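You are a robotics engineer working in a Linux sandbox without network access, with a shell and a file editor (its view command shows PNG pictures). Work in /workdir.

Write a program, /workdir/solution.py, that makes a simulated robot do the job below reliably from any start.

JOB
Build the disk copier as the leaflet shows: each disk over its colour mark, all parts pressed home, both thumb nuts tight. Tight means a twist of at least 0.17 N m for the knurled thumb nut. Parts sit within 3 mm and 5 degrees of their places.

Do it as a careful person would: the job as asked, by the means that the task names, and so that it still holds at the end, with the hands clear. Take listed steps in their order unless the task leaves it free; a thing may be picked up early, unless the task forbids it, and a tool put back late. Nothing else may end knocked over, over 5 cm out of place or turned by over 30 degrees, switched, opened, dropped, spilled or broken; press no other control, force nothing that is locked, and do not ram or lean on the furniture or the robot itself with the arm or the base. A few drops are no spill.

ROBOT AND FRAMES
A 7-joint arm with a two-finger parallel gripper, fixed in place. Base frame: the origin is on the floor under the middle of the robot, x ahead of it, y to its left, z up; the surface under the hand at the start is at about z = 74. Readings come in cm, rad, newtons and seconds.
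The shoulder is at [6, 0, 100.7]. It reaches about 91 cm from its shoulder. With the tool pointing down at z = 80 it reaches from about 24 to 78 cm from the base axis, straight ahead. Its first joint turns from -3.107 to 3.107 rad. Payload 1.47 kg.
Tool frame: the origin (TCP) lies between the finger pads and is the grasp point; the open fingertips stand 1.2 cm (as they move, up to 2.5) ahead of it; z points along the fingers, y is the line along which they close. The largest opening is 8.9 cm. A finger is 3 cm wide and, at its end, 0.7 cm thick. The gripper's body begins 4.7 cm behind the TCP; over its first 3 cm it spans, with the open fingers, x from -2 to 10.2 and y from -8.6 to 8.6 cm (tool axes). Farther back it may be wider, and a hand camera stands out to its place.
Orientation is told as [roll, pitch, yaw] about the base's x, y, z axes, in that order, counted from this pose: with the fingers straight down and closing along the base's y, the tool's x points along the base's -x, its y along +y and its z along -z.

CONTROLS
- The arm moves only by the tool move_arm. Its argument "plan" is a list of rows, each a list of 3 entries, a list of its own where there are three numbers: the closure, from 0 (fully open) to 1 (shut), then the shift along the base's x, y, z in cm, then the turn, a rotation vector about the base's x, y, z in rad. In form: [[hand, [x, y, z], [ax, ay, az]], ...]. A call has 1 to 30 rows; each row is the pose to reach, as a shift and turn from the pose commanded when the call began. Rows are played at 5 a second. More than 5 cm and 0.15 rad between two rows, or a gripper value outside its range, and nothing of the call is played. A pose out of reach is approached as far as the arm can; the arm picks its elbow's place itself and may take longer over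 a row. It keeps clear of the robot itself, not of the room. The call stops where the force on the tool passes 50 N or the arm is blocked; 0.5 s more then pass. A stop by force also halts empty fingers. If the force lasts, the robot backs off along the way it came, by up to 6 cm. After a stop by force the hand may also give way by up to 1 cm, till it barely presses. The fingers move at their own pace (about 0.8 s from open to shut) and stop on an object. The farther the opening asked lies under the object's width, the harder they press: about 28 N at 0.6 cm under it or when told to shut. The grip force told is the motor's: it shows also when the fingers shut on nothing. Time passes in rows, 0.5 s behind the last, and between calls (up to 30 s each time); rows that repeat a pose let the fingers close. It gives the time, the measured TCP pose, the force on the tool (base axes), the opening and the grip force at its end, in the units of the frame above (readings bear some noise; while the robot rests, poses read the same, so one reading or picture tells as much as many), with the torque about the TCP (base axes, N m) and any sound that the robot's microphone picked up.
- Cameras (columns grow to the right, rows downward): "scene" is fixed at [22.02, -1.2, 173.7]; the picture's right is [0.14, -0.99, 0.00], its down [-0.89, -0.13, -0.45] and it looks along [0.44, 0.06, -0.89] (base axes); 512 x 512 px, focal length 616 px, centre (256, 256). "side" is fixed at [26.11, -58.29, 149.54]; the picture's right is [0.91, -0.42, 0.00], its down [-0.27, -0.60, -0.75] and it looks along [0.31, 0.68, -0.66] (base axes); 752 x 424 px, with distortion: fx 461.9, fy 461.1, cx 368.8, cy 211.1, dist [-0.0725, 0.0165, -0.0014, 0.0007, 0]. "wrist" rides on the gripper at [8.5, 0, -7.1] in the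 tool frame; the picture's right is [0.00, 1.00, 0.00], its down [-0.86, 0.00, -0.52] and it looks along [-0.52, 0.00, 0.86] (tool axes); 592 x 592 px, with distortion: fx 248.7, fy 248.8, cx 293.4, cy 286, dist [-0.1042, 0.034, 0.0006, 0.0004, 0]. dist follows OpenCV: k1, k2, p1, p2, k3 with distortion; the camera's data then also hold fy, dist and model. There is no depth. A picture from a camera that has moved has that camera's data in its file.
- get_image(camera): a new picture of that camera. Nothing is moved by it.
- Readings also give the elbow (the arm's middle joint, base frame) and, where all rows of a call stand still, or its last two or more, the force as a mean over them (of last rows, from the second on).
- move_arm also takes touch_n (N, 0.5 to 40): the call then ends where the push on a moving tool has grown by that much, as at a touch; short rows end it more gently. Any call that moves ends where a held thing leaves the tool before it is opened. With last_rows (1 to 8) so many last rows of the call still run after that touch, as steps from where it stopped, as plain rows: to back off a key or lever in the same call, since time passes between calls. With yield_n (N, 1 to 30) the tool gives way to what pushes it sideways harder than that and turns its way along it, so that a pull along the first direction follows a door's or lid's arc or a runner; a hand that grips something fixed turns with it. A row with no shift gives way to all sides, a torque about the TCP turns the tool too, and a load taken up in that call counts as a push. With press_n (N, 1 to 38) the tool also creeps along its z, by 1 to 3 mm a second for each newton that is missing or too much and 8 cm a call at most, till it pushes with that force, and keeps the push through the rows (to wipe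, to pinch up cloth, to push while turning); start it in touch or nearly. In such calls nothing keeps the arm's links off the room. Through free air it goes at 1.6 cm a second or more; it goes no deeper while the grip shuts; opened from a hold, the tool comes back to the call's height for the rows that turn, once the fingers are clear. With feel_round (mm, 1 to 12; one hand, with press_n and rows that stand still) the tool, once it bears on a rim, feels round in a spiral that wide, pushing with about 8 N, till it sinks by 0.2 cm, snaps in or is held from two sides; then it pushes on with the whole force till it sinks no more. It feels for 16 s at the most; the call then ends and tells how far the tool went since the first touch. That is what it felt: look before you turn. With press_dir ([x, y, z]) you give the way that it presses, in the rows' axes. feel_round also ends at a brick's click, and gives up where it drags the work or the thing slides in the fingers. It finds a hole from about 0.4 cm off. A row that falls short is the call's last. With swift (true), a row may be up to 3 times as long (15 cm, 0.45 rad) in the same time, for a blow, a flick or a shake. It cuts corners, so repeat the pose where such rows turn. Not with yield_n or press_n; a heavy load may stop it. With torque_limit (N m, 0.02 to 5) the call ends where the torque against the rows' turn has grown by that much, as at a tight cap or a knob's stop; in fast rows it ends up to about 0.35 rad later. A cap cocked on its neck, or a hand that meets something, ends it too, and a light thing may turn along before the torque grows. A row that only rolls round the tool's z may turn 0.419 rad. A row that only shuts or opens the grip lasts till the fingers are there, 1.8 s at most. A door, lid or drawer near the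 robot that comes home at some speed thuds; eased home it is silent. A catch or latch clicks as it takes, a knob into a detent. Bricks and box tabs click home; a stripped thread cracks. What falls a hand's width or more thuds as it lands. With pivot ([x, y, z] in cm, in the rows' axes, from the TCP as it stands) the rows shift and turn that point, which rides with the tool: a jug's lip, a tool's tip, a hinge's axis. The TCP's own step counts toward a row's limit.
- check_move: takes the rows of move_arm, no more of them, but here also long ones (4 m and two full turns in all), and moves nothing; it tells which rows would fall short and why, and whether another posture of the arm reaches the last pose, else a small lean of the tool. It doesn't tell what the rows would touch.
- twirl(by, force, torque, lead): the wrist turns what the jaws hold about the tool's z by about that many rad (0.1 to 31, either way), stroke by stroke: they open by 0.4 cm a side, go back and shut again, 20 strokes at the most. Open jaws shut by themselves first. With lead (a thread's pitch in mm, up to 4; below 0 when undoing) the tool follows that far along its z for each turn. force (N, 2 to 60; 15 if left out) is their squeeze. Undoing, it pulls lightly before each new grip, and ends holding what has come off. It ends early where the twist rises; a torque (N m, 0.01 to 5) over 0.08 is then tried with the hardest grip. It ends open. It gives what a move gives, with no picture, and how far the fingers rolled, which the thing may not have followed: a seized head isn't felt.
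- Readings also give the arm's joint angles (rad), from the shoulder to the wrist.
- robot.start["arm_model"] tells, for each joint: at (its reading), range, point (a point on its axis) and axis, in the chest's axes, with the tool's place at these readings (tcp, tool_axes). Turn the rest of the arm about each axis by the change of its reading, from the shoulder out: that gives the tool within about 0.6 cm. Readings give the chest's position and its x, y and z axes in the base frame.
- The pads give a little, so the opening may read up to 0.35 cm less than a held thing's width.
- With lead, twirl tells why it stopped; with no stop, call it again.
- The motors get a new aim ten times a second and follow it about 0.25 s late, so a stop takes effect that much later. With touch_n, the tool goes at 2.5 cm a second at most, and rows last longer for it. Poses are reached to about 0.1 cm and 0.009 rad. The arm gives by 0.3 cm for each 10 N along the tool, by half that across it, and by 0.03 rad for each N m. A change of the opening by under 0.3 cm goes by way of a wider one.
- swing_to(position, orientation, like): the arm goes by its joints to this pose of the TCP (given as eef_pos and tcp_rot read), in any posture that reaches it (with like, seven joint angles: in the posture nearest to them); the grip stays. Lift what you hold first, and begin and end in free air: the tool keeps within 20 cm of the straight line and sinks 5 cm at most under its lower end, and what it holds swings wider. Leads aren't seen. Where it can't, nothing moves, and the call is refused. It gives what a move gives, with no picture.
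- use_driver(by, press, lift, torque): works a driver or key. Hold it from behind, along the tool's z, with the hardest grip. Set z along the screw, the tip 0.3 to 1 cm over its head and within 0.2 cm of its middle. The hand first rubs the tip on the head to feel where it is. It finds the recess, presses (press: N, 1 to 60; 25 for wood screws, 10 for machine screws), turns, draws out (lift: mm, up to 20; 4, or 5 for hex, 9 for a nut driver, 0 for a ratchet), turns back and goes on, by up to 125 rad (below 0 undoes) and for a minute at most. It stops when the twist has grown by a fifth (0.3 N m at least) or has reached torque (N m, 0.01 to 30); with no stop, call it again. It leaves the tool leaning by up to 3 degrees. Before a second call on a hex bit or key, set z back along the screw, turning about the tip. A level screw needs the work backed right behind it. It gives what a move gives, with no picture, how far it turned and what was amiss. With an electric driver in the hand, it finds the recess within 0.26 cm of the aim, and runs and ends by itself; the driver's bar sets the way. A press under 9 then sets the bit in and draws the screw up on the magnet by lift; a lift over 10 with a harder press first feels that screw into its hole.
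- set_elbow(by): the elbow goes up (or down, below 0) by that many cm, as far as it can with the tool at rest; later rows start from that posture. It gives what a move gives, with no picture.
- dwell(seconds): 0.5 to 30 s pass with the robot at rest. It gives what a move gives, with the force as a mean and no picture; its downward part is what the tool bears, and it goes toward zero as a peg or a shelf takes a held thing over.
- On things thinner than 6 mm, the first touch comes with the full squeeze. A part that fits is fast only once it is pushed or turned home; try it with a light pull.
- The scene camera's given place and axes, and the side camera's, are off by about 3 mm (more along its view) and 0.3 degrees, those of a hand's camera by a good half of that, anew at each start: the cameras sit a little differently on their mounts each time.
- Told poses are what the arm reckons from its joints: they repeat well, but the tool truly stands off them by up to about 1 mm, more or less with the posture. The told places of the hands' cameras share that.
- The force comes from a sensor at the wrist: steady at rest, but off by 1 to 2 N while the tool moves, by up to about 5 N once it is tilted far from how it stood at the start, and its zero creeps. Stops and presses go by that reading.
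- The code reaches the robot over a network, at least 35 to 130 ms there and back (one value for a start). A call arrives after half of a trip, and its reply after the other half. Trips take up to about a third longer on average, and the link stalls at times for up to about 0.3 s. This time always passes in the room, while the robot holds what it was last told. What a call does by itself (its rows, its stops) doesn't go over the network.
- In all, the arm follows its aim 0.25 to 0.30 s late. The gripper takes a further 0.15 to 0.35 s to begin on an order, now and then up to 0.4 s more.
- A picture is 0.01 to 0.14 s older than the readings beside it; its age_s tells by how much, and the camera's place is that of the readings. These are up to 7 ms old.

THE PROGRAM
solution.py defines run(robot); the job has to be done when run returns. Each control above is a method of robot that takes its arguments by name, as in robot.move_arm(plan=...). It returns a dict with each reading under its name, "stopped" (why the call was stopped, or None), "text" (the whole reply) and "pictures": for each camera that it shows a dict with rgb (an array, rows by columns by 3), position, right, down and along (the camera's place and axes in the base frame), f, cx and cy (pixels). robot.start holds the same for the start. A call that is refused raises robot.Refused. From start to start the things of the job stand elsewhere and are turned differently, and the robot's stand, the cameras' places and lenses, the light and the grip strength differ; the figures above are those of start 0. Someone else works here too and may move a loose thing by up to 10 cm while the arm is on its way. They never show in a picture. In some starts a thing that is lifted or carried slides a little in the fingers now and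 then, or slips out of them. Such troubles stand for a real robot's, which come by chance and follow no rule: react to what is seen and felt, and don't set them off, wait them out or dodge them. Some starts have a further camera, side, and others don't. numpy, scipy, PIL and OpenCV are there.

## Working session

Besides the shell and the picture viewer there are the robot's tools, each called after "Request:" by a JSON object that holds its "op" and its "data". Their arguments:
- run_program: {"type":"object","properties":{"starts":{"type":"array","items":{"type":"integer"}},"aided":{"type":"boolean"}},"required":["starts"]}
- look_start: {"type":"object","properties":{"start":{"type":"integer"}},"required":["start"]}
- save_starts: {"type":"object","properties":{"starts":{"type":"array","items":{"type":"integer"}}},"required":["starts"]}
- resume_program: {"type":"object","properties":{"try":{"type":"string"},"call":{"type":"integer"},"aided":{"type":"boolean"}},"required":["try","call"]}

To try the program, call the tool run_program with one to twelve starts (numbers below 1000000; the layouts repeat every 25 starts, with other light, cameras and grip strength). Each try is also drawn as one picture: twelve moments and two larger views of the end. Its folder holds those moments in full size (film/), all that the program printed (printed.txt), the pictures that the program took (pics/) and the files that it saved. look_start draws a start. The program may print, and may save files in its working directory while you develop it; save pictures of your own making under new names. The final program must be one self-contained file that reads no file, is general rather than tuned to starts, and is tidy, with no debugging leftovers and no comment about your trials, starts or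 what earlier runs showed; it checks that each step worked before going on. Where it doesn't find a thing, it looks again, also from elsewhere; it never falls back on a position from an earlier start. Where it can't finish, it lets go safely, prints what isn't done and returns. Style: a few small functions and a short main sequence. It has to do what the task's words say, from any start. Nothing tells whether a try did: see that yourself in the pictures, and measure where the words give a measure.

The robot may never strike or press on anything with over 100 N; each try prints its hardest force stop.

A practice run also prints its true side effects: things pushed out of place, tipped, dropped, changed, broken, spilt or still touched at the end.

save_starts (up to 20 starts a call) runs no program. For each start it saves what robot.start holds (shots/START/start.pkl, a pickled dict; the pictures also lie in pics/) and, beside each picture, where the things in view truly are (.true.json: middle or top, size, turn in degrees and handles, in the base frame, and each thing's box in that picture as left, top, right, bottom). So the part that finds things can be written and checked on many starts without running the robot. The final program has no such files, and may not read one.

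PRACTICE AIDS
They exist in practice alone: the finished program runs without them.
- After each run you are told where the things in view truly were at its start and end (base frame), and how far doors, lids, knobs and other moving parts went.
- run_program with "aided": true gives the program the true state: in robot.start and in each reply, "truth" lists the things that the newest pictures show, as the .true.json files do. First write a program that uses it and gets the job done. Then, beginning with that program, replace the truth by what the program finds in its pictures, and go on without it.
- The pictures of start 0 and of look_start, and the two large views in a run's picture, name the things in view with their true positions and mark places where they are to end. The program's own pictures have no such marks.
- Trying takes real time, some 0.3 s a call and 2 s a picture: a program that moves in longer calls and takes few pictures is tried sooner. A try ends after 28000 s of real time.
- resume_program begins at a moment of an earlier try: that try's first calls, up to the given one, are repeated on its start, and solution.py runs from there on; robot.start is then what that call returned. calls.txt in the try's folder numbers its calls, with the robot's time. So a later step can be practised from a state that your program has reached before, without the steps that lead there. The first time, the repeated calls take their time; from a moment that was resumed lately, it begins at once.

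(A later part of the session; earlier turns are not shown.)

```bash
cd /workdir && cat src/20_parts.py; cat dx.py drops2.py full.py
```

```text
# ---------------------------------------------------------------- the kit

# solid: what it fills; edges: what shows of it; grips: solids with the axis to pinch them along;
# alike: the turns that leave it the same; marks: eight points on its top that lack its colour, and eight that have it.
Shape = namedtuple("Shape", "solid edges colour grips alike marks", defaults=((), (np.eye(4),), np.zeros((0, 3))))
HALF_TURNS = [turn(k * PI * Z) for k in range(2)]
QUARTER_TURNS = [turn(k * PI / 2 * Z) for k in range(4)]
ATTITUDES = [turn(k * PI / 2 * axis) for k, axis in ((0, X), (1, X), (-1, X), (1, Y), (-1, Y), (2, X))]
DISK_COLOURS = ("red", "orange", "yellow", "green", "blue", "white")
NUTS, WALLS, CARDS = ("left nut", "right nut"), ("front wall", "back wall"), ("outer memory", "inner memory")
PLATES = (*CARDS, "dust filter", *(f"{colour} disk" for colour in DISK_COLOURS))
LOOSE = ("fan", "power module", "heat sink", *NUTS)
LEAFLETS = ("first leaflet", "second leaflet", "third leaflet")
DISK_X = -5.02 + 1.7 * np.arange(6)
POST_X, POST_TOP, STUD_TOP = 12.0, 14.7, 15.9
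TABLE, BOARD, SLAB, RESTS = 74.0, 2.48, 1.8, 1.2
WIDEST = 8.9
PITCH = 0.08

# Where each part ends on the base, in the leaflet's order; mouth is the height at which it enters, and glides
# is how far above its seat it may be left to its guides where the fingers have no room farther down.
Seat = namedtuple("Seat", "x y z yaw mouth snaps glides", defaults=(False, 0))
SEATS = {
    "power module": Seat(9.8, -2.8, 2.7, 0, 3.1, True), "heat sink": Seat(9.8, 2.8, 2.7, 0, 3.1, True),
    "outer memory": Seat(7.5, 0, 2.7, 0, 3.2, True), "inner memory": Seat(5.6, 0, 2.7, 0, 3.2, True),
    "fan": Seat(-7.43, 0, 2.5, 0, 3.7),
    "boot stick": Seat(-11.35, -3.41, 2.7, 0, 3.3, True), "dust filter": Seat(-9.82, 0, 2.5, 0, 3.85),
    "front wall": Seat(-0.77, -3.72, 1.1, PI, 2.5), "back wall": Seat(-0.77, 3.72, 1.1, 0, 2.5),
    **{f"{colour} disk": Seat(x, 0, 3.12, 0, 9.9, True, 1.3) for colour, x in zip(DISK_COLOURS, DISK_X)},
    "top bar": Seat(0, 0, POST_TOP, 0, STUD_TOP, False, 0.6),
    "left nut": Seat(-POST_X, 0, POST_TOP + 0.6, 0, STUD_TOP),
    "right nut": Seat(POST_X, 0, POST_TOP + 0.6, 0, STUD_TOP),
}


def edges_of(*solids):
    return np.concatenate([outline(solid) for solid in solids])


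def patch(x, y, z, half_x, half_y):
    return box((x - half_x, x + half_x), (y - half_y, y + half_y), (z, z))


def face_ring(radius, x, z):
    return ring(radius, 0, z, x, 16)[..., [2, 0, 1]]


def base_shape():
    rims = [(9.8, 2.8, 3.09, 1.48, 1.49), (9.8, -2.8, 3.07, 1.4, 1.79), (7.5, 0, 3.16, 0.37, 3.69),
            (5.6, 0, 3.16, 0.37, 3.69), (-7.52, 0, 3.65, 0.97, 3.31), (-9.9, 0, 3.83, 0.485, 3.41),
            (-11.47, -3.44, 3.29, 0.46, 0.9)]
    marks = [patch(x, -4.68, BOARD, 0.5, 0.37) for x in DISK_X]
    tongues = [patch(x, -0.7, 3.045, 0.11, 1.51) for x in DISK_X]
    slots = [patch(-0.78, y, BOARD, 5.25, 0.22) for y in (-3.77, 3.77)]
    body = box(12.91, 4.95, (0, BOARD - 0.03))
    sockets = [box((x - a, x + a), (y - b, y + b), (0, z)) for x, y, z, a, b in rims]
    posts = [cylinder(r, (0, z), x) for x in (-POST_X, POST_X) for r, z in ((0.63, POST_TOP), (0.27, STUD_TOP))]
    rings = [ring(r, x, 0, z) for x in (-POST_X, POST_X) for r, z in ((0.6, POST_TOP), (0.15, STUD_TOP))]
    edges = edges_of(body, *marks, *tongues, *slots, *(patch(*rim) for rim in rims))
    return Shape(union([body, *sockets, *posts]), np.concatenate([edges, *rings]), "dark")


def block_shape(x, y, z, colour, alike, prints=()):
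    body = box(x / 2, y / 2, z)
    grips = [(body, axis) for axis in range(3) if 2 * body.halves[0, axis] < WIDEST - 1]
    return Shape(body, np.concatenate([outline(body), *prints]), colour, grips, alike)


def tabbed_shape(thick, wide, high, tab, top, colour, alike, prints):
    """A plate with a tab on its upper edge."""
    body, lug = box(thick / 2, wide / 2, (0, high)), box(thick / 2, tab, (high, top))
    path = [(-wide / 2, 0), (-wide / 2, high), (tab[0], high), (tab[0], top), (tab[1], top), (tab[1], high),
            (wide / 2, high), (wide / 2, 0)]
    a, b = (np.c_[np.full(8, side * thick / 2), path] for side in (-1, 1))
    edges = [np.stack(pair, axis=1) for pair in ((a, b), (a, np.roll(a, 1, 0)), (b, np.roll(b, 1, 0)))]
    both = union([body, lug])
    return Shape(both, np.concatenate(edges + prints), colour, [(body, 1), (lug, 1), (both, 0)], alike)


def disk_shape(colour):
    panels = [box((x, x), 3.09, (0.3, 9.3)) for x in (-0.47, 0.47)] + [box((0.47, 0.47), 2.6, (2.55, 8.46))]
    look = "pale" if colour == "white" else f"{colour} frame"
    return tabbed_shape(0.94, 7.0, 10.0, (-2.86, -0.56), 11.47, look, [np.eye(4)], [edges_of(*panels)])


def power_shape():
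    caps = [ring(0.39, 0, y, 1.8, 8) for y in (-0.7, 0.7)]
    marks = np.concatenate([ring(r, 0, y, 1.8, 4)[:, 0] for r in (0.1, 0.47) for y in (-0.7, 0.7)])
    return block_shape(2.2, 3.0, (0, 1.8), "black", HALF_TURNS, caps)._replace(marks=marks)


def sink_shape():
    rows = (-0.78, -0.26, 0.26, 0.78)
    slits = union(box((1.2, 1.2), (y - 0.08, y + 0.08), (0.4, 2.0)) for y in rows)
    sides = [outline(slits.at(quarter)) for quarter in QUARTER_TURNS]
    tops = [outline(patch(0, y, 2.0, 1.2, 0.08).at(quarter)) for y in rows for quarter in QUARTER_TURNS[:2]]
    return block_shape(2.4, 2.4, (0, 2.0), "gold", QUARTER_TURNS, sides + tops)


def memory_shape():
    card, body, label = box(0.06, 3.4, (0, 3.0)), box(0.15, 3.4, (0, 3.0)), box((0, 0.15), 1.83, (1.33, 2.57))
    chips = [box((-0.14, 0.14 * (abs(y) > 1)), (y - 0.65, y + 0.65), (1.2, 2.7)) for y in (-2.47, -0.83, 0.83, 2.47)]
    prints = [box(0.07, y, (0, 0.45)) for y in ((-3.2, 0.63), (0.9, 3.22))] + [box(0.07, (-3.4, -2.88), (2.45, 3.0))]
    return Shape(union([card, label, *chips]), edges_of(card, label, *chips, *prints), "blue frame", [(body, 1), (body, 0)])


def stick_shape():
    plug = box(0.22, 0.6, (0, 1.14))
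    shape = block_shape(0.78, 1.64, (1.14, 4.46), "purple", HALF_TURNS, [outline(plug)])
    return shape._replace(solid=union([shape.solid, plug]))


def wall_shape():
    plate = box(5.2, 0.2, (0, 8.8))
    ribs = [box((max(x - 0.3, -5.2), min(x + 0.3, 5.2)), (-0.6, -0.1), (2.2, 8.25)) for x in np.arange(-3, 4) * 1.7]
    edges = np.concatenate([outline(plate), np.minimum(edges_of(*ribs), (9, -0.2, 9))])
    seams = (abs(edges[..., 0].mean(1)) > 5.1) & (edges[..., 1] == -0.2).all(1)
    return Shape(union([plate, *ribs]), edges[~seams], "grey", [(box(5.2, (-0.6, 0.2), (0, 8.8)), 1)])


def nut_shape():
    rings = [ring(r, 0, 0, z, count) for z in (0, 1.2) for r, count in ((1.2, 16), (0.26, 6))]
    body = cylinder(1.2, (0, 1.2))
    return Shape(body, np.concatenate(rings), "gold", [(box(0.4, 1.2, (0, 1.2)), 1), (body, 2)],
                 [turn(k * PI / 6 * Z) for k in range(6)], np.concatenate([ring(r, 0, 0, 1.2, 8)[:, 0] for r in (0.08, 0.7)]))


def slab_shape(*prints):
    body = box(7.34, 13.45, (0, SLAB))
    return Shape(body, edges_of(body, *prints), "beige")


def leaflet_shape():
    sheet = box(21, (0, 0.3), (0, 29.7)).at(turn(-0.51 * X))
    return Shape(sheet, outline(sheet), "paper")


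SHAPES = {
    **dict.fromkeys(LEAFLETS, leaflet_shape()),
    "battery": Shape(box(11.4, 3.1, (0, 3.1)), None, "dark"),
    "cell holder": Shape(union([box(1.85, 4.25, (0, 1.4)), box(1.0, 3.4, (1.4, 2.5))]), None, "pink"),
    "bar rests": Shape(union([box(7.75, 1, (-RESTS, -0.8)), *(box((x - 0.6, x + 0.6), 3, (-RESTS, 0)) for x in (-7.75, 7.75))]),
                       None, "beige"),
    "base": base_shape(),
    "rack": slab_shape(),
    "tray": slab_shape(patch(-4.5, 7.0, SLAB, 0.79, 3.07)),
    "power module": power_shape(),
    "heat sink": sink_shape(),
    "outer memory": memory_shape(), "inner memory": memory_shape(),
    "fan": block_shape(1.5, 6.0, (0, 6.0), "black", HALF_TURNS,
                       [face_ring(r, side * x, 3.0) for r, x in ((2.77, 0.75), (1.05, 0.75)) for side in (-1, 1)]),
    "boot stick": stick_shape(),
    "dust filter": tabbed_shape(0.46, 6.16, 6.18, (-1.06, 1.06), 7.78, "white", HALF_TURNS,
                                [face_ring(2.67, x, 3.0) for x in (-0.23, 0.23)]),
    "back wall": wall_shape(), "front wall": wall_shape(),
    **{f"{colour} disk": disk_shape(colour) for colour in DISK_COLOURS},
    "top bar": block_shape(26.2, 4.78, (0, 0.6), "dark", HALF_TURNS,
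                           [ring(0.33, x, 0, 0.6, 8) for x in (-POST_X, POST_X)]),
    "left nut": nut_shape(), "right nut": nut_shape(),
}

MARKS = np.array([[(x + k, -4.68, BOARD) for k in (-0.2, 0, 0.2)] for x in DISK_X])      # the base's colour marks
RACK_FRONT = box(7.34, (-13.45, 5.5), (0, SLAB))      # what the disks leave in sight of the rack

# The slots of the rack and the tray, in their frames.
FAN_SLOT = flat(-4.5, 7.0, 0.4, 0)
DISK_SLOTS = [flat(x, 9.0, 0.4, 0) for x in 2.4 * (np.arange(6) - 2.5)]
SLOTS = {
    "back wall": ("rack", flat(0, 0.5, 0.4, 0)), "front wall": ("rack", flat(0, -5.0, 0.4, 0)),
    "dust filter": ("rack", flat(0, -11.0, 0.4, PI / 2)), "boot stick": ("tray", flat(-5.0, -9.5, 1.0, 0)),
    "inner memory": ("tray", flat(0.5, 7.0, 0.8, 0)), "outer memory": ("tray", flat(4.5, 7.0, 0.8, 0)),
}


LENS = frame([8.5, 0, -7.05], [Y, [-0.856, 0, -0.517], [-0.517, 0, 0.856]])      # the camera in the tool frame


def fingertip(opening):
    """How far the fingertips stand ahead of the TCP."""
    return np.sqrt(5.14 ** 2 - (opening / 2 - 1) ** 2) - 2.59


def hand_solid(inner, outer=None):
    """The gripper and its camera in the tool frame, for all openings from inner to outer."""
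    outer = inner if outer is None else outer
    tip, a, b = max(fingertip(inner), fingertip(outer)), inner / 2, outer / 2
    finger = union([box(1.5, (a, b + 0.7), (tip - 4.7, tip)), box(0.85, (a, b + 1.4), (tip - 4.7, tip - 1.0)),
                    box(1.4, (a, b + 1.7), (-5, tip - 3.9)), box(1.4, (a, b + 3.3), (-6, tip - 5.0)),
                    box(1.4, (a, 5.1 + 0.41 * outer), (-9, tip - 6.0))])
    body = [box((-2.1, 3.0), 5.2, (-7.7, -4.7)), box((-2.6, 3.2), 5.2, (-10, -7.7)), box((-3.1, 3.5), 5.0, (-12.5, -10)),
            box(3.75, 4.7, (-29, -12.5)), box((-5.7, -3), 1.55, (-11.4, -8.15)),
            box((7.0, 10.8), 1.5, (-10.4, -6.4)), box((3, 8), 0.6, (-12.8, -9))]
    return union([finger, finger.at(turn(PI * Z)), *body])


"""dev: logging Job"""
import sys; sys.path.insert(0,'/workdir')
from tw import *
import copier
from dv import Log
from ov import show
import pickle,traceback,time,os
from tr import truth
KEY={'power module':'black power module','heat sink':'gold heat sink','fan':'square case fan','boot stick':'purple boot stick','dust filter':'white dust filter','base':'disk copier base','top bar':'top bar'}
def key(n): return KEY.get(n) or ('copier memory module' if 'memory' in n else 'ribbed guide wall' if 'wall' in n else n+' caddy')
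def start_no():
    try: return int(os.getcwd().split('start')[-1].split('_')[0])
    except Exception: return None
def layout():
    d=os.getcwd(); n=start_no(); os.chdir('/workdir')
    try: return truth(n%25)
    finally: os.chdir(d)
class J(Job):
    def __init__(s,R):
        Job.__init__(s,R); s.R=R; s.say=R.say; s.looks=[]; s.npic=0; look=s.arm.look
        def look2():
            v=look(); s.npic+=1; v.k=s.npic; return v
        copier.print=lambda *a:(print(*a),s.say('PRINT',*a)); s.arm.look=look2; loc=copier.locate
        def locate2(shape,spot,sights,*a):
            t=time.process_time(); r=loc(shape,spot,sights,*a); n=[k for k in SHAPES if SHAPES[k] is shape][0]
            s.say('locate',n,spot.round(1),len(sights),round(r[0],2),show(r[1]),*s.true(n,r[1]),'cpu',round(time.process_time()-t,1))
            s.looks.append((n,spot,[v.k for v,_ in sights],dict(s.bench.poses),[],s.arm.mount,s.white,r)); pickle.dump(s.looks,open('looks.pkl','wb')); return r
        copier.locate=locate2
    def true(s,n,pose):
        c=apply(pose,middle_of(SHAPES[n])); l=[t for t in s.R.truth or [] if t['name']==key(n)]
        if not l: return ()
        t=min(l,key=lambda t:np.linalg.norm(t['centre']-c)); return 'T',(t['centre']-c).round(2).tolist(),'yaw',round(float(np.degrees(wrap(2*(np.radians(t['yaw'])-heading(pose[:3,0])))/2)),1),'tilt',t['tilt']
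    def refit(s,n,v,d,*a,**k):
        m=Job.refit(s,n,v,d,*a,**k); s.say('refit',n,show(inverse(s.bench.poses[n])@m.pose),round(m.share,2),m.count,*s.true(n,m.pose)); return m
    def colour_order(s,*a):
        r=Job.colour_order(s,*a); s.say('order',r[0],round(r[1],2)); return r
    def check_grasp(s,v):
        g=s.grasp; m=Job.check_grasp(s,v); s.say('inhand',show(inverse(g)@s.grasp) if g is not s.grasp else 'same',[round(x.share,2) for x in m or ()],'TAKEN' if g is not s.grasp else '',*s.true(s.held,s.arm.pose@s.grasp))
    def lower(s,g,*a,**k):
        Job.lower(s,g,*a,**k); s.say('lowered',show(inverse(s.bench.poses[g.holder]@g.place)@s.arm.pose@s.grasp))
    def plan(s,n,*a):
        t=time.process_time(); p=Job.plan(s,n,*a); s.say('PLAN',n,round(p.cost,2),p.width,None if p.tool is None else show(p.tool@DOWN),p.goal,'cpu',round(time.process_time()-t,1)); return p
    def install(s,n):
        s.say('STEP',n,'call',s.R.n); s.dump(f'state_{s.R.n}.pkl'); Job.install(s,n)
    def look_again(s,n):
        s.say('AGAIN',n,'call',s.R.n); s.dump(f'state_{s.R.n}.pkl'); Job.look_again(s,n)
    def set_aside(s,n): s.say('ASIDE',n); return Job.set_aside(s,n)
    def stands_proud(s,n): s.say('PROUD?'); return Job.stands_proud(s,n)
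    def survey(s,r):
        try: Job.survey(s,r)
        finally:
            for n,p in s.bench.poses.items():
                if n not in s.bench.slots or n=='top bar': s.say('AT',n,show(p),*s.true(n,p))
    def slide(s,r): s.say('slide',round(r,2)); Job.slide(s,r)
    def press(s,n):
        r=Job.press(s,n); s.say('pressed',r); return r
    def fresh(s,run):
        import glob; f=min(glob.glob(f'/workdir/runs/{run}/state_*.pkl'),key=lambda f:int(f.split('_')[-1][:-4])); aim=s.arm.aim; s.load(f); s.arm.aim=aim; s.arm.closure=0.0
        s.travel(raised(s.linkage,aim,TABLE+HIGH))
    def dump(s,f='state.pkl'): pickle.dump((s.bench,s.arm.mount,s.arm.aim,s.arm.closure,s.held,s.grasp,s.white),open(f,'wb'))
    def load(s,f): s.bench,s.arm.mount,s.arm.aim,s.arm.closure,s.held,s.grasp,s.white=pickle.load(open(f,'rb')); s.arm.sure=False
def runner(main):
    def run(robot):
        R=Log(robot)
        try: main(R,R.say)
        except Exception: R.say(traceback.format_exc())
        import resource; R.say('cpu',round(time.process_time()),'MB',resource.getrusage(0).ru_maxrss//1024)
    return run
import sys; sys.path.insert(0,'/workdir')
from drops import *
class D2(D):
    topop=True; now=None
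    def release(s,pose,holder=None):
        if s.held=='inner memory' and holder=='base' and s.topop:
            s.topop=False; o=s.arm.opening
            for w in (0.8,2.6,3.0,3.4):
                s.arm.open(w)
                if s.arm.pops: break
            s.arm.open(0.8); s.arm.opening=o
        D.release(s,pose,holder)
    def tell_ends(s,n):
        s.say('ENDS',n,show(s.bench.poses[n])); D.tell_ends(s,n); s.say('ENDS ->',show(s.bench.poses[n]),*s.true(n,s.bench.poses[n]))
def make2(lists,seed,attempts=4):
  def main(R,say):
    n=start_no(); j=D2(R); j.rng=np.random.default_rng(n+seed); j.fresh(f'023_start{n}'); copier.ATTEMPTS=attempts
    plain,dropped=lists(n); j.todrop=set(dropped); j.undone=[k for k in SEATS if k in plain+dropped]
    while j.undone:
        name=j.undone[0]
        try: j.install(name); say('RESULT',name,'ok'); print(name,'ok'); j.find_popped()
        except Trouble as t:
            say('RESULT',name,'FAILED',t); print(name,'FAILED'); 
            if name in j.undone: j.undone.remove(name)
            try: j.let_go()
            except Trouble: pass
  return runner(main)
import sys; sys.path.insert(0,'/workdir')
from dx import *
def main(R,say):
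    copier.Job=J; copier.ATTEMPTS=4; copier.run(R)
run=runner(main)
```

```bash
cd /workdir && cat src/35_find.py src/40_arm.py; cat drops.py dv.py rp.py
```

```text
# ---------------------------------------------------------------- finding things

# Redness and yellowness, their spread, and the range of the logarithm of lightness, with its softness.
COLOURS = {
    "beige": (0.04, 0.15, 0.04, -1.1, 0.5, 0.1), "paper": (0.012, 0.045, 0.02, -0.25, 0.6, 0.08),
    "dark": (-0.05, -0.04, 0.14, -9, -0.6, 0.08), "black": (-0.02, -0.03, 0.1, -9, -0.85, 0.17),
    "gold": (0.2, 0.72, 0.24, -1.3, 0.6, 0.1), "purple": (0.27, -0.33, 0.16, -1.4, 0.4, 0.1),
    "pink": (0.24, 0.06, 0.08, -0.9, 0.4, 0.1), "grey": (-0.022, -0.042, 0.015, -0.45, 0.5, 0.08),
    "red": (0.95, 0.48, 0.25, -1.6, 0.3, 0.1), "orange": (0.62, 0.72, 0.2, -1.4, 0.4, 0.1),
    "yellow": (0.13, 0.9, 0.22, -1.2, 0.6, 0.1), "green": (-0.6, 0.25, 0.22, -1.6, 0.3, 0.1),
    "blue": (-0.24, -0.64, 0.21, -1.8, 0.3, 0.1), "white": (0.0, 0.02, 0.05, -0.3, 0.9, 0.1),
    "pale": (-0.01, 0.01, 0.042, -1.0, 0.9, 0.1),
}


def white_of(views):
    """The colour of the gripper's grey body, at the lightness of the room's lighter surfaces."""
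    body = np.mean([np.median(view.rgb[-60:, 200:400], axis=(0, 1)) for view in views], axis=0)
    return body / body.mean() * np.percentile([view.rgb[:450:4, ::4].mean(-1) for view in views], 75)


def filled(layer):
    """A layer in which all that a frame of high values encloses is high as well."""
    frames = cv2.morphologyEx(np.uint8(layer > 0.5), cv2.MORPH_CLOSE, np.ones((5, 5), np.uint8))
    for contour in cv2.findContours(frames, cv2.RETR_EXTERNAL, cv2.CHAIN_APPROX_SIMPLE)[0]:
        cv2.fillConvexPoly(layer, cv2.convexHull(contour), 1)
    return layer


def likeness(rgb, colour):
    """How much white-balanced pixels look of a colour, or framed by it, from 0 to 1."""
    if colour.endswith(" frame"):
        return filled(likeness(rgb, colour.split()[0]))
    redness, yellowness, spread, darkest, lightest, soft = COLOURS[colour]
    r, g, b = np.moveaxis(rgb, -1, 0)
    level = (r + g + b) / 3 + 0.045
    off = ((r - g) / level - redness) ** 2 + (((r + g) / 2 - b) / level - yellowness) ** 2
    light = np.log(level - 0.035)
    return np.exp(-(off / spread ** 2) ** 2 / 8) / (1 + np.exp((darkest - light) / soft) + np.exp((light - lightest) / soft))


def colour_layers(view, colour, white, covers):
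    """For each pixel, its likeness to the colour and a weight: both are 0 where the hand or the covers are."""
    free = np.pad(np.ones(np.subtract(view.rgb.shape[:2], 2), np.float32), 1)
    solid = union([view.hand, *covers])
    ends = solid.corners().reshape(-1, 8, 3)[:, BOX_EDGES]
    points = np.linspace(ends[:, :, 0], ends[:, :, 1], 9, axis=1).reshape(len(ends), -1, 3)
    for pixels, ahead in zip(view.project(points), (points - view.eye) @ view.pose[:3, 2] > 1):
        if ahead.any():
            cv2.fillConvexPoly(free, cv2.convexHull(pixels[ahead].astype(np.int32)), 0)
    return np.dstack([free * likeness(cv2.GaussianBlur(np.float32(view.rgb), None, 0.8) / np.float32(white), colour), free]).astype(np.float32)


def colour_at(points, sights):
    """How much points look of a colour, on average over the sights: views with their colour layers."""
    sums = sum(sample(layers, view.project(points)) for view, layers in sights)
    return sums[..., 0] / (sums[..., 1] + 0.7)


def probes(shape):
    """A shape's largest boxes, a width of border that suits it, and points just within them and at that width outside."""
    volumes = shape.solid.halves.prod(1)
    largest, random = np.argsort(-volumes)[:4], np.random.default_rng(0)
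    body = Boxes(shape.solid.poses[largest], shape.solid.halves[largest])
    which = np.repeat(random.choice(len(largest), 24, p=volumes[largest] / volumes[largest].sum()), 4)
    surface = (random.uniform(-1, 1, (24, 1, 3)) * [(1, 1, 1), (1, -1, -1), (-1, 1, -1), (-1, -1, 1)]).reshape(-1, 3)
    surface /= abs(surface).max(1, keepdims=True)
    border = np.clip(0.1 * body.halves.max() + 0.3, 0.45, 1.2)
    inner, outer = (np.einsum("kij,kj->ki", body.poses[which, :3, :3], surface * np.maximum(body.halves[which] + grow, 0))
                    + body.poses[which, :3, 3] for grow in (-0.35 * border, border))
    return body, border, inner[:48], outer


def contrast(shape, poses, sights):
    """For each pose, how much more of its colour shows within a shape's outline than round it, and how well its marks show."""
    body, border, inner, outer = probes(shape)
    points = np.r_[inner, outer, shape.marks] @ poses[:, :3, :3].swapaxes(1, 2) + poses[:, None, :3, 3]
    within, around, on_marks, by_marks = np.zeros((4, len(poses), 2))
    for view, layers in sights:
        eyes = np.einsum("nij,ni->nj", poses[:, :3, :3], view.eye - poses[:, :3, 3])[:, None]
        inside, outside, marks = np.split(sample(layers, view.project(points)), np.cumsum([len(inner), len(outer)]), axis=1)
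        marks = marks * (unit(eyes - shape.marks)[..., 2:] > 0.25)
        within += inside.sum(1)
        around += (outside * (ray_hits(eyes, outer - eyes, body, -0.35 * border) == np.inf)[..., None]).sum(1)
        on_marks += marks[:, :8].sum(1)
        by_marks += marks[:, 8:].sum(1)
    marked = (by_marks[:, 0] - on_marks[:, 0] - 0.15 * by_marks[:, 1]) / (by_marks[:, 1] + 8)
    return within[:, 0] / (within[:, 1] + 25) - (around[:, 0] + 3) / (around[:, 1] + 10) + np.minimum(marked, 0.45)


def moved(poses, centres, amounts):
    """Poses after shifts and turns about centres."""
    turns = Rotation.from_rotvec(amounts[:, 3:]).as_matrix()
    result = poses.copy()
    result[:, :3] = turns @ poses[:, :3]
    result[:, :3, 3] += centres + amounts[:, :3] - np.einsum("nij,nj->ni", turns, centres)
    return result


def climb(shape, poses, sights, doubt, others):
    """Lets the best of many poses climb, by steps within the doubt, to where the shape stands out most."""
    middle = np.r_[middle_of(shape), 1]
    core = Boxes(shape.solid.poses[:1], np.maximum(shape.solid.halves[:1] - 0.4, 0))

    def merit(poses):
        sunk = np.minimum(gap(poses[:, None] @ core.poses, core.halves, others, 0.0), 0)
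        return contrast(shape, poses, sights) + 0.5 * sunk

    merits = merit(poses)
    for count, size in zip(len(poses) / 25 * 0.8 ** np.arange(12), 0.82 ** np.arange(12)):
        keep = np.argsort(-merits)[:int(count) + 2]
        parents = np.repeat(poses[keep], 8, axis=0)
        young = moved(parents, (parents @ middle)[:, :3], size * RANDOM.normal(size=(len(parents), len(doubt))) @ doubt)
        family = np.concatenate([poses[keep, None], young.reshape(-1, 8, 4, 4)], axis=1)
        merits = np.c_[merits[keep], merit(young).reshape(-1, 8)]
        poses, merits = family[np.arange(len(keep)), merits.argmax(1)], merits.max(1)
    return poses[merits.argmax()], merits.max()


def search(shape, sights, points, others, rest=None, yaws=(-PI, PI), count=1500):
    """Where near the points a shape stands out most, and how much: in any attitude, or shifted and turned from a rest."""
    chances = colour_at(points, sights).ravel().astype(float) ** 3 + 1e-9
    spots = RANDOM.choice(points.reshape(-1, 3), count, p=chances / chances.sum())
    poses, step = np.tile(np.eye(4) if rest is None else rest, (count, 1, 1)), 0.25 + 0.15 * shape.solid.halves.max()
    if rest is None:
        poses[::2, :3, :3] = Rotation.random(count // 2, RANDOM).as_matrix()
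    middles = (poses @ shape.solid.poses[0])[:, :3, 3]
    poses = moved(poses, middles, np.c_[(spots - middles) * (1, 1, rest is None), np.outer(RANDOM.uniform(*yaws, count), Z)])
    return climb(shape, poses, sights, loose(step, 0.25, step, 0.2) if rest is None else loose(step, 0.15, 0, 0), others)


def lattice(centre, reach, heights, step):
    """Points on a grid round the origin of a frame, at some heights; reach: one number, or one for x and one for y."""
    xs, ys = (np.arange(-r, r + step / 2, step) for r in np.broadcast_to(reach, 2))
    return apply(centre, np.stack(np.meshgrid(xs, ys, heights), -1).reshape(len(ys), -1, 3))


def top_of(shape):
    """The middle of a shape's top."""
    corners = shape.solid.corners()
    return corners[corners[:, 2] > corners[:, 2].max() - 0.01].mean(0)


def resting(shape, spot, attitude):
    """The pose of a shape that lies on a spot in some attitude."""
    pose = attitude @ shift(-middle_of(shape))
    return shift(spot - span(shape.solid.at(pose))[0] * Z) @ pose


def locate(shape, spot, sights, others, floors):
    """How well a shape near a spot suits colours and edges, and its pose: flat on one of the floors, or leaning."""
    middle, views, leaning, roughs = middle_of(shape), [view for view, _ in sights], loose(0.2, 0.13, 0.2, 0.13), []
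    for reach in shape.solid.halves.max() * np.array([1, 1, 0.5, 0.3, 0.3, 0.1, 0.1]):
        roughs.append(search(shape, sights, lattice(shift(spot), reach, np.linspace(-0.3, 0.3, 3) * reach, reach / 4), others))
        roughs.sort(key=lambda rough: -rough[1])
        spot = apply(roughs[0][0], middle)
    rests = [resting(shape, spot * (1, 1, 0) + floor * Z, attitude) for floor in floors for attitude in ATTITUDES]
    starts = [(*search(shape, sights, spot[None, None], others, rest, count=150), loose(0.15, 0.08), 0.08)
              for rest in rests if abs(apply(rest, middle)[2] - spot[2]) < 1.2]
    poses = [pose for pose, _ in roughs[:3]]
    for vector in Rotation.create_group("O").as_rotvec():
        pose = poses[0] @ twist(middle, np.r_[0, 0, 0, vector])
        if not any(nearly(pose, other @ alike, 99, 0.1) for other in poses for alike in shape.alike):
            poses.append(pose)
    starts += [(pose, merit, leaning, 0) for pose, merit in zip(poses, contrast(shape, np.array(poses), sights))]

    def fitted(pose, doubt, bonus):
        match = fit(shape, pose, views, others, doubt)
        return contrast(shape, match.pose[None], sights)[0] + match.share + bonus + 0.05 * pose[2, 2], match.pose

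    best = max(merit for _, merit, _, _ in starts)
    found = [fitted(pose, doubt, bonus) for pose, merit, doubt, bonus in starts if merit > best - 0.25]
    for _ in range(2):
        pose = max(found, key=lambda entry: entry[0])[1]
        found += [fitted(pose @ twist(shape.solid.poses[0, :3, 3], np.r_[0, 0, 0, PI * axis]), sliding(shape, pose, 0.2, 0.1), 0)
                  for axis in (0 * X, X, Y, Z)]
    return max(found, key=lambda entry: entry[0])

# ---------------------------------------------------------------- the arm

class Linkage:
    """The arm's kinematics, for many postures at once."""

    def __init__(self, start):
        model, chest = start["arm_model"], frame(start["chest position"], start["chest axes"])
        self.zero, self.limits = np.array(model["at"]), np.array(model["range"])
        self.points, self.axes = apply(chest, model["point"]), unit(np.array(model["axis"]) @ chest[:3, :3].T)
        self.tool = chest @ frame(model["tcp"], model["tool_axes"])
        pitch = self.axes[5]
        fore, wrist = (frame(self.points[5], [np.cross(pitch, along), pitch, along]) for along in self.axes[[4, 6]])
        self.links = union([box(5, 8, (-18, 5)).at(fore), box(8, 12, (-40, -14)).at(fore),
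                            box((-12.2, 4.5), 5, (-6, 8)).at(wrist)])
        self.carriers = [4, 4, 5]

    def motions(self, joints):
        """How each link has moved since the start."""
        turns = Rotation.from_rotvec(((joints - self.zero)[..., None] * self.axes).reshape(-1, 3))
        steps = np.tile(np.eye(4), (len(joints), 7, 1, 1))
        steps[..., :3, :3] = turns.as_matrix().reshape(-1, 7, 3, 3)
        steps[..., :3, 3] = self.points - np.einsum("njab,jb->nja", steps[..., :3, :3], self.points)
        for j in range(1, 7):
            steps[:, j] = steps[:, j - 1] @ steps[:, j]
        return steps

    def tools(self, joints):
        return self.motions(joints)[:, -1] @ self.tool

    def link_poses(self, joints):
        return self.motions(joints)[:, self.carriers] @ self.links.poses

    def solve(self, poses):
        """Postures with the elbow up for the tool's poses, and their margin to the limits (below 0: none)."""
        joints = np.tile([0, 0.5, 0, 1.4, 0, 1.2, 0.0], (len(poses), 1))
        joints[:, 0] = heading(poses[:, :3, 3] - 25 * poses[:, :3, 2] - self.points[0])
        joints[:, 6] = joints[:, 0] - heading(poses[:, :3, 0])
        for _ in range(10):
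            motions = self.motions(joints)
            tools = motions[:, -1] @ self.tool
            axes = np.einsum("njab,jb->nja", motions[..., :3, :3], self.axes)
            points = np.einsum("njab,jb->nja", motions[..., :3, :3], self.points) + motions[..., :3, 3]
            slopes = np.concatenate([np.cross(axes, tools[:, None, :3, 3] - points) / 30, axes], axis=2)
            slopes[:, 2] = 0
            error = np.c_[(poses - tools)[:, :3, 3] / 30, rotation_between(tools, poses)]
            step = slopes @ np.linalg.solve(slopes.swapaxes(1, 2) @ slopes + 1e-3 * np.eye(6), error[..., None])
            joints += np.clip(step[..., 0], -0.5, 0.5)
            joints[:, 3] = np.maximum(joints[:, 3], 0.55)
        joints[:, 6] = wrap(joints[:, 6])
        margins = np.c_[joints - self.limits[:, 0], self.limits[:, 1] - joints,
                        joints[:, 3] - 0.62, joints[:, 5] - 0.15, 1.9 - abs(joints[:, 4])]
        return joints, np.where(np.linalg.norm(error, axis=1) < 0.003, margins.min(1), -1)


def line(start, end, step=4.5):
    """The poses on the straight way from one pose to another."""
    way = step_between(start, end)
    count = int(max(np.linalg.norm(way[:3]) / step, np.linalg.norm(way[3:]) / 0.14)) + 1
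    return np.array([twist(start[:3, 3], way * k / count) @ start for k in range(1, count + 1)])


OUT_OF_REACH = "out of reach"


def must(stopped):
    if stopped:
        raise Trouble(f"the arm was stopped: {stopped}")


class Arm:
    """The robot's controls, in terms of tool poses; aim is the pose last commanded."""

    def __init__(self, robot):
        self.robot, self.linkage = robot, Linkage(robot.start)
        self.closure, self.mount, self.snaps, self.pops = 0.0, np.eye(4), 0, 0
        self.read(robot.start)
        self.aim, self.sure = self.pose, False

    def call(self, control, **arguments):
        try:
            return getattr(self.robot, control)(**arguments)
        except self.robot.Refused as refusal:
            raise Trouble(f"the robot refused: {refusal}") from refusal

    def read(self, reply):
        self.reply, self.joints, self.opening = reply, np.array(reply["joint angles"]), reply["opening"]
        self.pose = shift(reply["eef_pos"]) @ turn(Rotation.from_euler("xyz", reply["tcp_rot"]).as_rotvec()) @ DOWN
        sounds = " ".join(row for row in reply["text"].splitlines() if row.startswith("heard"))
        self.snaps += "snap" in sounds
        self.pops += "pop" in sounds
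        return reply["stopped"] or (OUT_OF_REACH if OUT_OF_REACH in reply["text"] else None)

    def follow(self, poses, **options):
        """Goes through the poses and comes to rest; tells why it stopped, if it did."""
        poses = [*poses, poses[-1], poses[-1]]
        for first in range(0, len(poses), 30):
            rows = poses[first:first + 30]
            plan = [[self.closure, *step_between(self.aim, row).reshape(2, 3).tolist()] for row in rows]
            stopped = self.read(self.call("move_arm", plan=plan, **options))
            if stopped:
                way = unit(step_between(self.aim, rows[-1]))
                reached = twist(self.aim[:3, 3], way * (way @ step_between(self.aim, self.pose))) @ self.aim
                self.aim, self.sure = reached if "pose now lies on" in stopped else self.pose, False
                if "left the tool" in stopped:
                    raise Trouble("it slipped out of the fingers")
                return stopped
            self.aim = rows[-1]
        return None

    def move(self, pose, step=4.5, **options):
        return self.follow(line(self.aim, pose, step), **options)

    def rise(self, height, step=4.5, **options):
        return self.move(shift(0, 0, height) @ self.aim, step, **options)

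    def twirl(self, angle, **options):
        stopped = self.read(self.call("twirl", by=angle, **options))
        self.aim, self.sure, self.closure = self.pose, False, 1 - self.opening / WIDEST
        return stopped

    def open(self, width):
        self.closure = float(np.clip(1 - width / WIDEST, 0, 1))
        self.follow([self.aim])

    def settle(self):
        """In free air: takes up the exact aim and the planned posture, by steps so small that the tool stays put."""
        planned = self.linkage.solve(self.aim[None])[0][0]
        angles = Rotation.from_matrix((self.aim @ DOWN)[:3, :3]).as_euler("xyz")
        for _ in range(4):
            off = abs(planned - self.joints).max()
            if self.sure and off < 0.15:
                return
            like = self.joints + (planned - self.joints) * 0.3 / max(off, 0.3)
            try:
                reply = self.robot.swing_to(position=self.aim[:3, 3].tolist(), orientation=angles.tolist(), like=like.tolist())
            except self.robot.Refused:
                return
            if self.read(reply):
                self.aim, self.sure = self.pose, False
                must(reply["stopped"])
            self.sure = True

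    def look(self):
        """A picture of the hand's camera."""
        hand = hand_solid(self.opening)
        picture = self.call("get_image", camera="wrist")["pictures"]["wrist"]
        return View(picture, Boxes(hand.poses[:-2], hand.halves[:-2]).at(self.pose)).correct(self.mount)


import sys; sys.path.insert(0,'/workdir')
from dx import *
import warnings; warnings.simplefilter('ignore')
class D(J):
    todrop=set()
    def pick(s,n,plan):
        J.pick(s,n,plan)
        if n in s.todrop:
            s.todrop.discard(n); a=s.arm; k=int(s.rng.integers(1,4)); c=1-(a.opening+0.5)/WIDEST
            rows=[[a.closure if i<k else c,[0,0,min(4.5*(i+1),18.0)],[0,0,0]] for i in range(7)]
            top=raised(s.linkage,a.aim,a.aim[2,3]+18)
            for r in rows: r[1][0],r[1][1]=[float(x) for x in (top-a.aim)[:2,3]*max(0,r[1][2]-9)/18]
            s.say('DROP',n,k); stopped=a.read(s.R.move_arm(plan=rows)); a.aim=a.pose; a.sure=False
            s.R.move_arm(plan=[[1.0,[0,0,0],[0,0,0]]]*3); a.open(0); a.aim=a.pose
            raise Trouble('dev drop')
    def find_parts(s,views):
        if s.now in LOOSE: J.find_parts(s,views)
    def look_again(s,n):
        s.now=n; J.look_again(s,n); s.say('FOUND',n,show(s.bench.poses[n]),s.bench.holders[n],*s.true(n,s.bench.poses[n]))
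def make(A,B,attempts=3):
  def main(R,say):
    n=start_no(); j=D(R); j.rng=np.random.default_rng(n+SEED); j.fresh(f'023_start{n}'); copier.ATTEMPTS=attempts
    plain,dropped=(A if n in (327,333,335,346) else B)
    j.todrop=set(dropped)
    for name in SEATS:
        if name in plain+dropped:
            try: j.install(name); say('RESULT',name,'ok'); print(name,'ok')
            except Trouble as t:
                say('RESULT',name,'FAILED'); print(name,'FAILED')
                try: j.let_go()
                except Trouble: pass
  return runner(main)
SEED=0
"""dev: logging robot proxy"""
import sys,time,numpy as np
STD=('time_s','eef_pos','tcp_rot','contact_force','ft_torque','opening','grasp_force','joint angles','elbow','chest position','chest axes','mean force')
class Log:
    def __init__(s,robot):
        s.r=robot; s.start=robot.start; s.Refused=robot.Refused; s.n=0; s.f=open('log.txt','w'); s.truth=robot.start.get('truth')
    def hook(s,t): pass
    def say(s,*a): print(*a,file=s.f,flush=True)
    def __getattr__(s,name):
        def call(**kw):
            r=getattr(s.r,name)(**kw); s.n+=1
            if r.get('truth'): s.truth=r['truth']; s.hook(s.truth)
            if name=='get_image': s.say(f'  #{s.n} pic',kw['camera']); return r
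            extra=[l for l in r['text'].split('\n') if l.strip() and l.split(':')[0] not in STD and not l.startswith('joints allow')]
            k={a:b for a,b in kw.items() if a not in('plan','position','orientation','like')}
            if 'plan' in kw: k['n']=len(kw['plan']); k['d']=np.round(kw['plan'][-1][1],2).tolist()
            s.say(f'  #{s.n}',name,k,'t',r.get('time_s'),r.get('eef_pos'),'F',r.get('contact_force'),'M',r.get('ft_torque'),'o',r.get('opening'),r.get('grasp_force'),*(['J',r.get('joint angles')] if name!='move_arm' or k.get('n',0)>12 and 'touch_n' not in k else []),*[e[:260].replace('the force on the tool changed by as much as was asked; the commanded pose now lies on','touch')[:(28 if 'changed by as much' in e and 'touch_n' in kw else 400)] for e in extra])
            return r
        return call
"""replays the survey of a run from its pictures"""
from dx import *
import sys,dev,warnings; warnings.simplefilter('ignore')
from sv import wview
class RP(Job):
    def __init__(s,run):
        n=int(run.split('start')[1]); st=pickle.load(open(f'shots/{n%25}/start.pkl','rb'))
        st['pictures']['scene']=dev.pics(run,'scene')[0]
        Job.__init__(s,type('R',(),{'start':st})()); s.P=dev.pics(run); s.k=0
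        s.arm.open=lambda w:None; s.arm.look=s.look
    def look(s): s.k+=1; return wview(s.P[s.k]).correct(s.arm.mount)
    def travel(s,p): pass
    def look_round(s,target,distance,sides,*w):
        out=[]
        while len(out)<len(sides):
            v=wview(s.P[s.k+1]); u=v.project(target)
            if np.linalg.norm(u-v.centre)>25: break
            out.append(s.look())
        return out
    def find_parts(s,v): pass
if __name__=='__main__':
    r=RP(sys.argv[1]); r.survey(56)
    for n,p in r.bench.poses.items():
        if n not in r.bench.slots: print(n,show(p))
    pickle.dump((r.bench,r.arm.mount,r.arm.aim,0,None,None,r.white),open(f'runs/{sys.argv[1]}/state_0.pkl','wb')); print(r.k)
```

```bash
cd /workdir && cat runs/032_start810/printed.txt; tail -30 runs/032_start810/calls.txt; ls runs/032_start810; ls runs/032_start810/pics | tail -40; cat t77.py; cat t81.py
```

```text
Trouble with the right nut: the fingers cannot get at the right nut.
Trouble with the right nut: the fingers cannot get at the right nut.
Trouble with the right nut: the fingers cannot get at the right nut.
Trouble with the right nut: the fingers cannot get at the right nut.
Trouble with the right nut: the fingers cannot get at the right nut.
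Trouble with the right nut: the fingers cannot get at the right nut.
Stopped, since the right nut could not be fitted. Not done: right nut.
776 2004.2 s swing_to
777 2004.3 s get_image
778 2011.0 s move_arm
779 2013.8 s move_arm
780 2015.1 s swing_to
781 2016.2 s swing_to
782 2017.4 s swing_to
783 2018.6 s swing_to
784 2018.6 s get_image
785 2025.3 s move_arm
786 2028.4 s move_arm
787 2029.5 s swing_to
788 2030.7 s swing_to
789 2031.8 s swing_to
790 2031.9 s get_image
791 2045.6 s move_arm
792 2048.2 s move_arm
793 2049.3 s swing_to
794 2049.4 s get_image
795 2053.3 s move_arm
796 2053.3 s get_image
797 2057.0 s move_arm
798 2058.2 s swing_to
799 2058.3 s get_image
800 2062.2 s move_arm
801 2063.3 s swing_to
802 2063.4 s get_image
803 2095.4 s move_arm
804 2097.3 s move_arm
805 2099.1 s move_arm
calls.txt
film
film.png
pics
printed.txt
solution.py
state_0.pkl
766_wrist.json
766_wrist.png
770_wrist.json
770_wrist.png
776_wrist.json
776_wrist.png
781_wrist.json
781_wrist.png
788_wrist.json
788_wrist.png
795_wrist.json
795_wrist.png
799_wrist.json
799_wrist.png
803_wrist.json
803_wrist.png
806_wrist.json
806_wrist.png
809_wrist.json
809_wrist.png
816_wrist.json
816_wrist.png
820_wrist.json
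820_wrist.png
826_wrist.json
826_wrist.png
831_wrist.json
831_wrist.png
839_wrist.json
839_wrist.png
845_wrist.json
845_wrist.png
849_wrist.json
849_wrist.png
851_wrist.json
851_wrist.png
854_wrist.json
854_wrist.png
857_wrist.json
857_wrist.png
from t46 import *
o=O('runs/032_start810','runs/032_start810/state_0.pkl'); b=o.bench
for n in SEATS: b.put(n,b.seat(n),'base')
G=grasps_of('right nut')[0]; width,tools,hold=G
def feasible(yaw):
    now=flat(65.85,-33.61,74,yaw); b.put('right nut',now)
    ok=lean_cost(now@tools)<np.inf; T=tools[ok]
    snug=hand_solid(width+.1); T=T[gap(T[:,None]@snug.poses,snug.halves,SHAPES['right nut'].solid)>0]
    return int((tightness(o.linkage,now@T,hand_solid(width,width+REACH_IN),4,b.solids('right nut'))<np.inf).sum())
c,t=b.poses['cell holder'].copy(),b.poses['tray'].copy()
for name,dc,dt in (('nom',0,0),('cell .5',.5,0),('cell 1',1,0),('tray .3',0,.3),('both',.5,.2)):
    b.poses['cell holder']=shift(dc*.7,dc*.7,0)@c; b.poses['tray']=shift(0,-dt,0)@t
    print(name,[feasible(np.radians(y)) for y in (-1,7,14,21)],flush=True)
from t46 import *
rng=np.random.default_rng(int(sys.argv[1]))
def drop2(o,n,att,spread):
    b=o.bench; home=b.poses[n][:3,3]; obs=b.solids(n)
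    for _ in range(3000):
        xy=home[:2]+rng.normal(size=2)*spread; A=turn(rng.uniform(-PI,PI)*Z)@ATTITUDES[att]
        z=TABLE+30-ray_hits(np.r_[xy,TABLE+30][None],-Z,obs)[0]
        if z>TABLE+2: continue
        p=resting(SHAPES[n],np.r_[xy,z],A); s=SHAPES[n].solid.at(shift(0.05*Z)@p)
        if gap(s.poses[None],s.halves,obs)[0]>0: return p
for n in sys.argv[2].split(','):
  for r in sys.argv[3:]:
    for att in (3,4):
        o=state(r,n); o.undone=[]; p=drop2(o,n,att,7 if "disk" in n else 3.5); o.bench.put(n,p); t0=time.time(); print(n,r,show(p))
        try: pl=o.prepare(n)[0]; print('   OK',round(pl.cost,1),pl.width,show(pl.tool@DOWN),round(time.time()-t0),flush=True)
        except Trouble as e: print('   FAIL',round(time.time()-t0),flush=True)
```

```bash
cd /workdir && grep -n "def nearly" -A6 src/10_geometry.py; cat ed.py build.sh t80.py t46.py; sed -n 1,40p runs/032_start818/printed.txt
```

```text
71:def nearly(a, b, distance, angle):
72-    return (np.linalg.norm((a - b)[..., :3, 3], axis=-1) < distance) & (np.linalg.norm(rotation_between(a, b), axis=-1) < angle)
73-
74-
75-def heading(vector):
76-    return np.arctan2(vector[..., 1], vector[..., 0])
77-
def sub(f,a,b):
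    f='/workdir/src/'+[x for x in __import__('os').listdir('/workdir/src') if x.startswith(str(f))][0]
    s=open(f).read(); assert s.count(a)==1,(f,a,s.count(a)); open(f,'w').write(s.replace(a,b))
#!/bin/sh
cd /workdir; cat src/[0-9]*.py > copier.py
from rp import *
from ov import overlay
r=RP('032_start818'); st=pickle.load(open('runs/032_start818/state_0.pkl','rb')); r.bench=b=st[0]; r.arm.mount=st[1]; r.white=st[6]
W=lambda a,c:[wview(p,1.0).correct(st[1]) for p in r.P[a:c]]
for k in range(40,70):
    v=View(r.P[k]); print(k,show(v.told@inverse(LENS)@DOWN))
n='outer memory'; r.lost=shift(0,0,8)@b.poses[n]; views=W(int(sys.argv[1]),int(sys.argv[1])+10)
r.confirm('tray',views[:6],loose(.5,.03,.001))
print('standing',r.shown_at('inner memory',b.poses['inner memory'],views[6:],0.54) is not None, r.refit('inner memory',views[6:],loose(.1,.02)).share)
home=b.poses[n]; b.forget(n); print('empty slot',r.shown_at(n,home,views[6:],0.54) is not None, fit(SHAPES[n],home,views[6:],b.solids(),sliding(SHAPES[n],home,.1,(.15,.15,.4))).share)
spot=r.guess(n,views,[cylinder(24,(69,105))]); print(spot)
V=W(57,61); f=r.identify([n],spot,V); print(show(f[1]))
sh=SHAPES[n]; pose=f[1]
print([round(fit(sh,pose@twist(np.array([0,0,1.5]),np.r_[0,0,0,PI*a]),V,b.solids(),loose(.3,.05)).share,2) for a in (0*X,X,Y,Z)])
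dev.save('a',dev.grid([overlay(v,sh,pose,n=300) for v in V],4))
"""offline: can fallen parts be taken to seat or home?"""
from dx import *
import pickle,sys,time,warnings; warnings.simplefilter('ignore')
class O(Job):
    def __init__(s,d,f):
        s.bench=pickle.load(open(f,'rb'))[0]; s.linkage=Linkage(pickle.load(open(f'shots/{int(d[-3:])%25}/start.pkl','rb'))); s.shoulder=s.linkage.points[0]; s.missed=[]
        s.arm=type('A',(),{'look':lambda s:None})()
    def pick(s,n,p): s.n=n; print('      ',n,round(p.cost,1),show(p.tool@DOWN),end=' -> ')
    def set_down(s,pose,h=None): s.bench.put(s.n,pose,h); print(show(pose),h)
    def sight(s,*a): pass
    def tell_ends(s,*a): pass
def state(r,n):
    d=f'runs/{r}'; k=[l.split()[-1] for l in open(d+'/log.txt') if l.startswith('STEP '+n)][0]; return O(d,f'{d}/state_{k}.pkl')
def drop(o,n,rng,atts):
    b=o.bench; home=b.poses[n][:3,3]; obs=b.solids(n)
    for _ in range(3000):
        xy=home[:2]+rng.normal(size=2)*9; A=turn(rng.uniform(-PI,PI)*Z)@ATTITUDES[rng.choice(atts)]
        z=TABLE+30-ray_hits(np.r_[xy,TABLE+30][None],-Z,obs)[0]
        if z>TABLE+2: continue
        p=resting(SHAPES[n],np.r_[xy,z],A); s=SHAPES[n].solid.at(shift(0.05*Z)@p)
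        if gap(s.poses[None],s.halves,obs)[0]>0: return p
if __name__=='__main__':
  rng=np.random.default_rng(1)
  for n,atts in (('yellow disk',[3,4]),('inner memory',[3,4]),('dust filter',[3,4]),('boot stick',[3,4]),('front wall',[1,2]),('fan',[3,4])):
    for r in sys.argv[1:]:
      for t in range(3):
        o=state(r,n); p=drop(o,n,rng,atts); o.bench.put(n,p); t0=time.time()
        a=o.plan_fitting(n)[0]
        h=np.inf
        if n in o.bench.slots:
            hp=o.bench.home(n)[0]; goals=np.array([hp@k for k in SHAPES[n].alike]); h=o.plan(n,grasps_of(n),goals,np.zeros(len(goals)),3).cost
        print(n,r,show(p),'seat',round(a.cost,1),'home',round(h,1),round(time.time()-t0),flush=True)
Trouble with the outer memory: it slipped out of the fingers.
Trouble with the outer memory: the outer memory was not found.
Trouble with the outer memory: the outer memory was not found.
Trouble with the outer memory: the outer memory was not found.
Trouble with the outer memory: the outer memory was not found.
Trouble with the outer memory: the outer memory was not found.
Stopped, since the outer memory could not be fitted. Not done: outer memory, inner memory, fan, boot stick, dust filter, front wall, back wall, red disk, orange disk, yellow disk, green disk, blue disk, white disk, top bar, left nut, right nut.
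```

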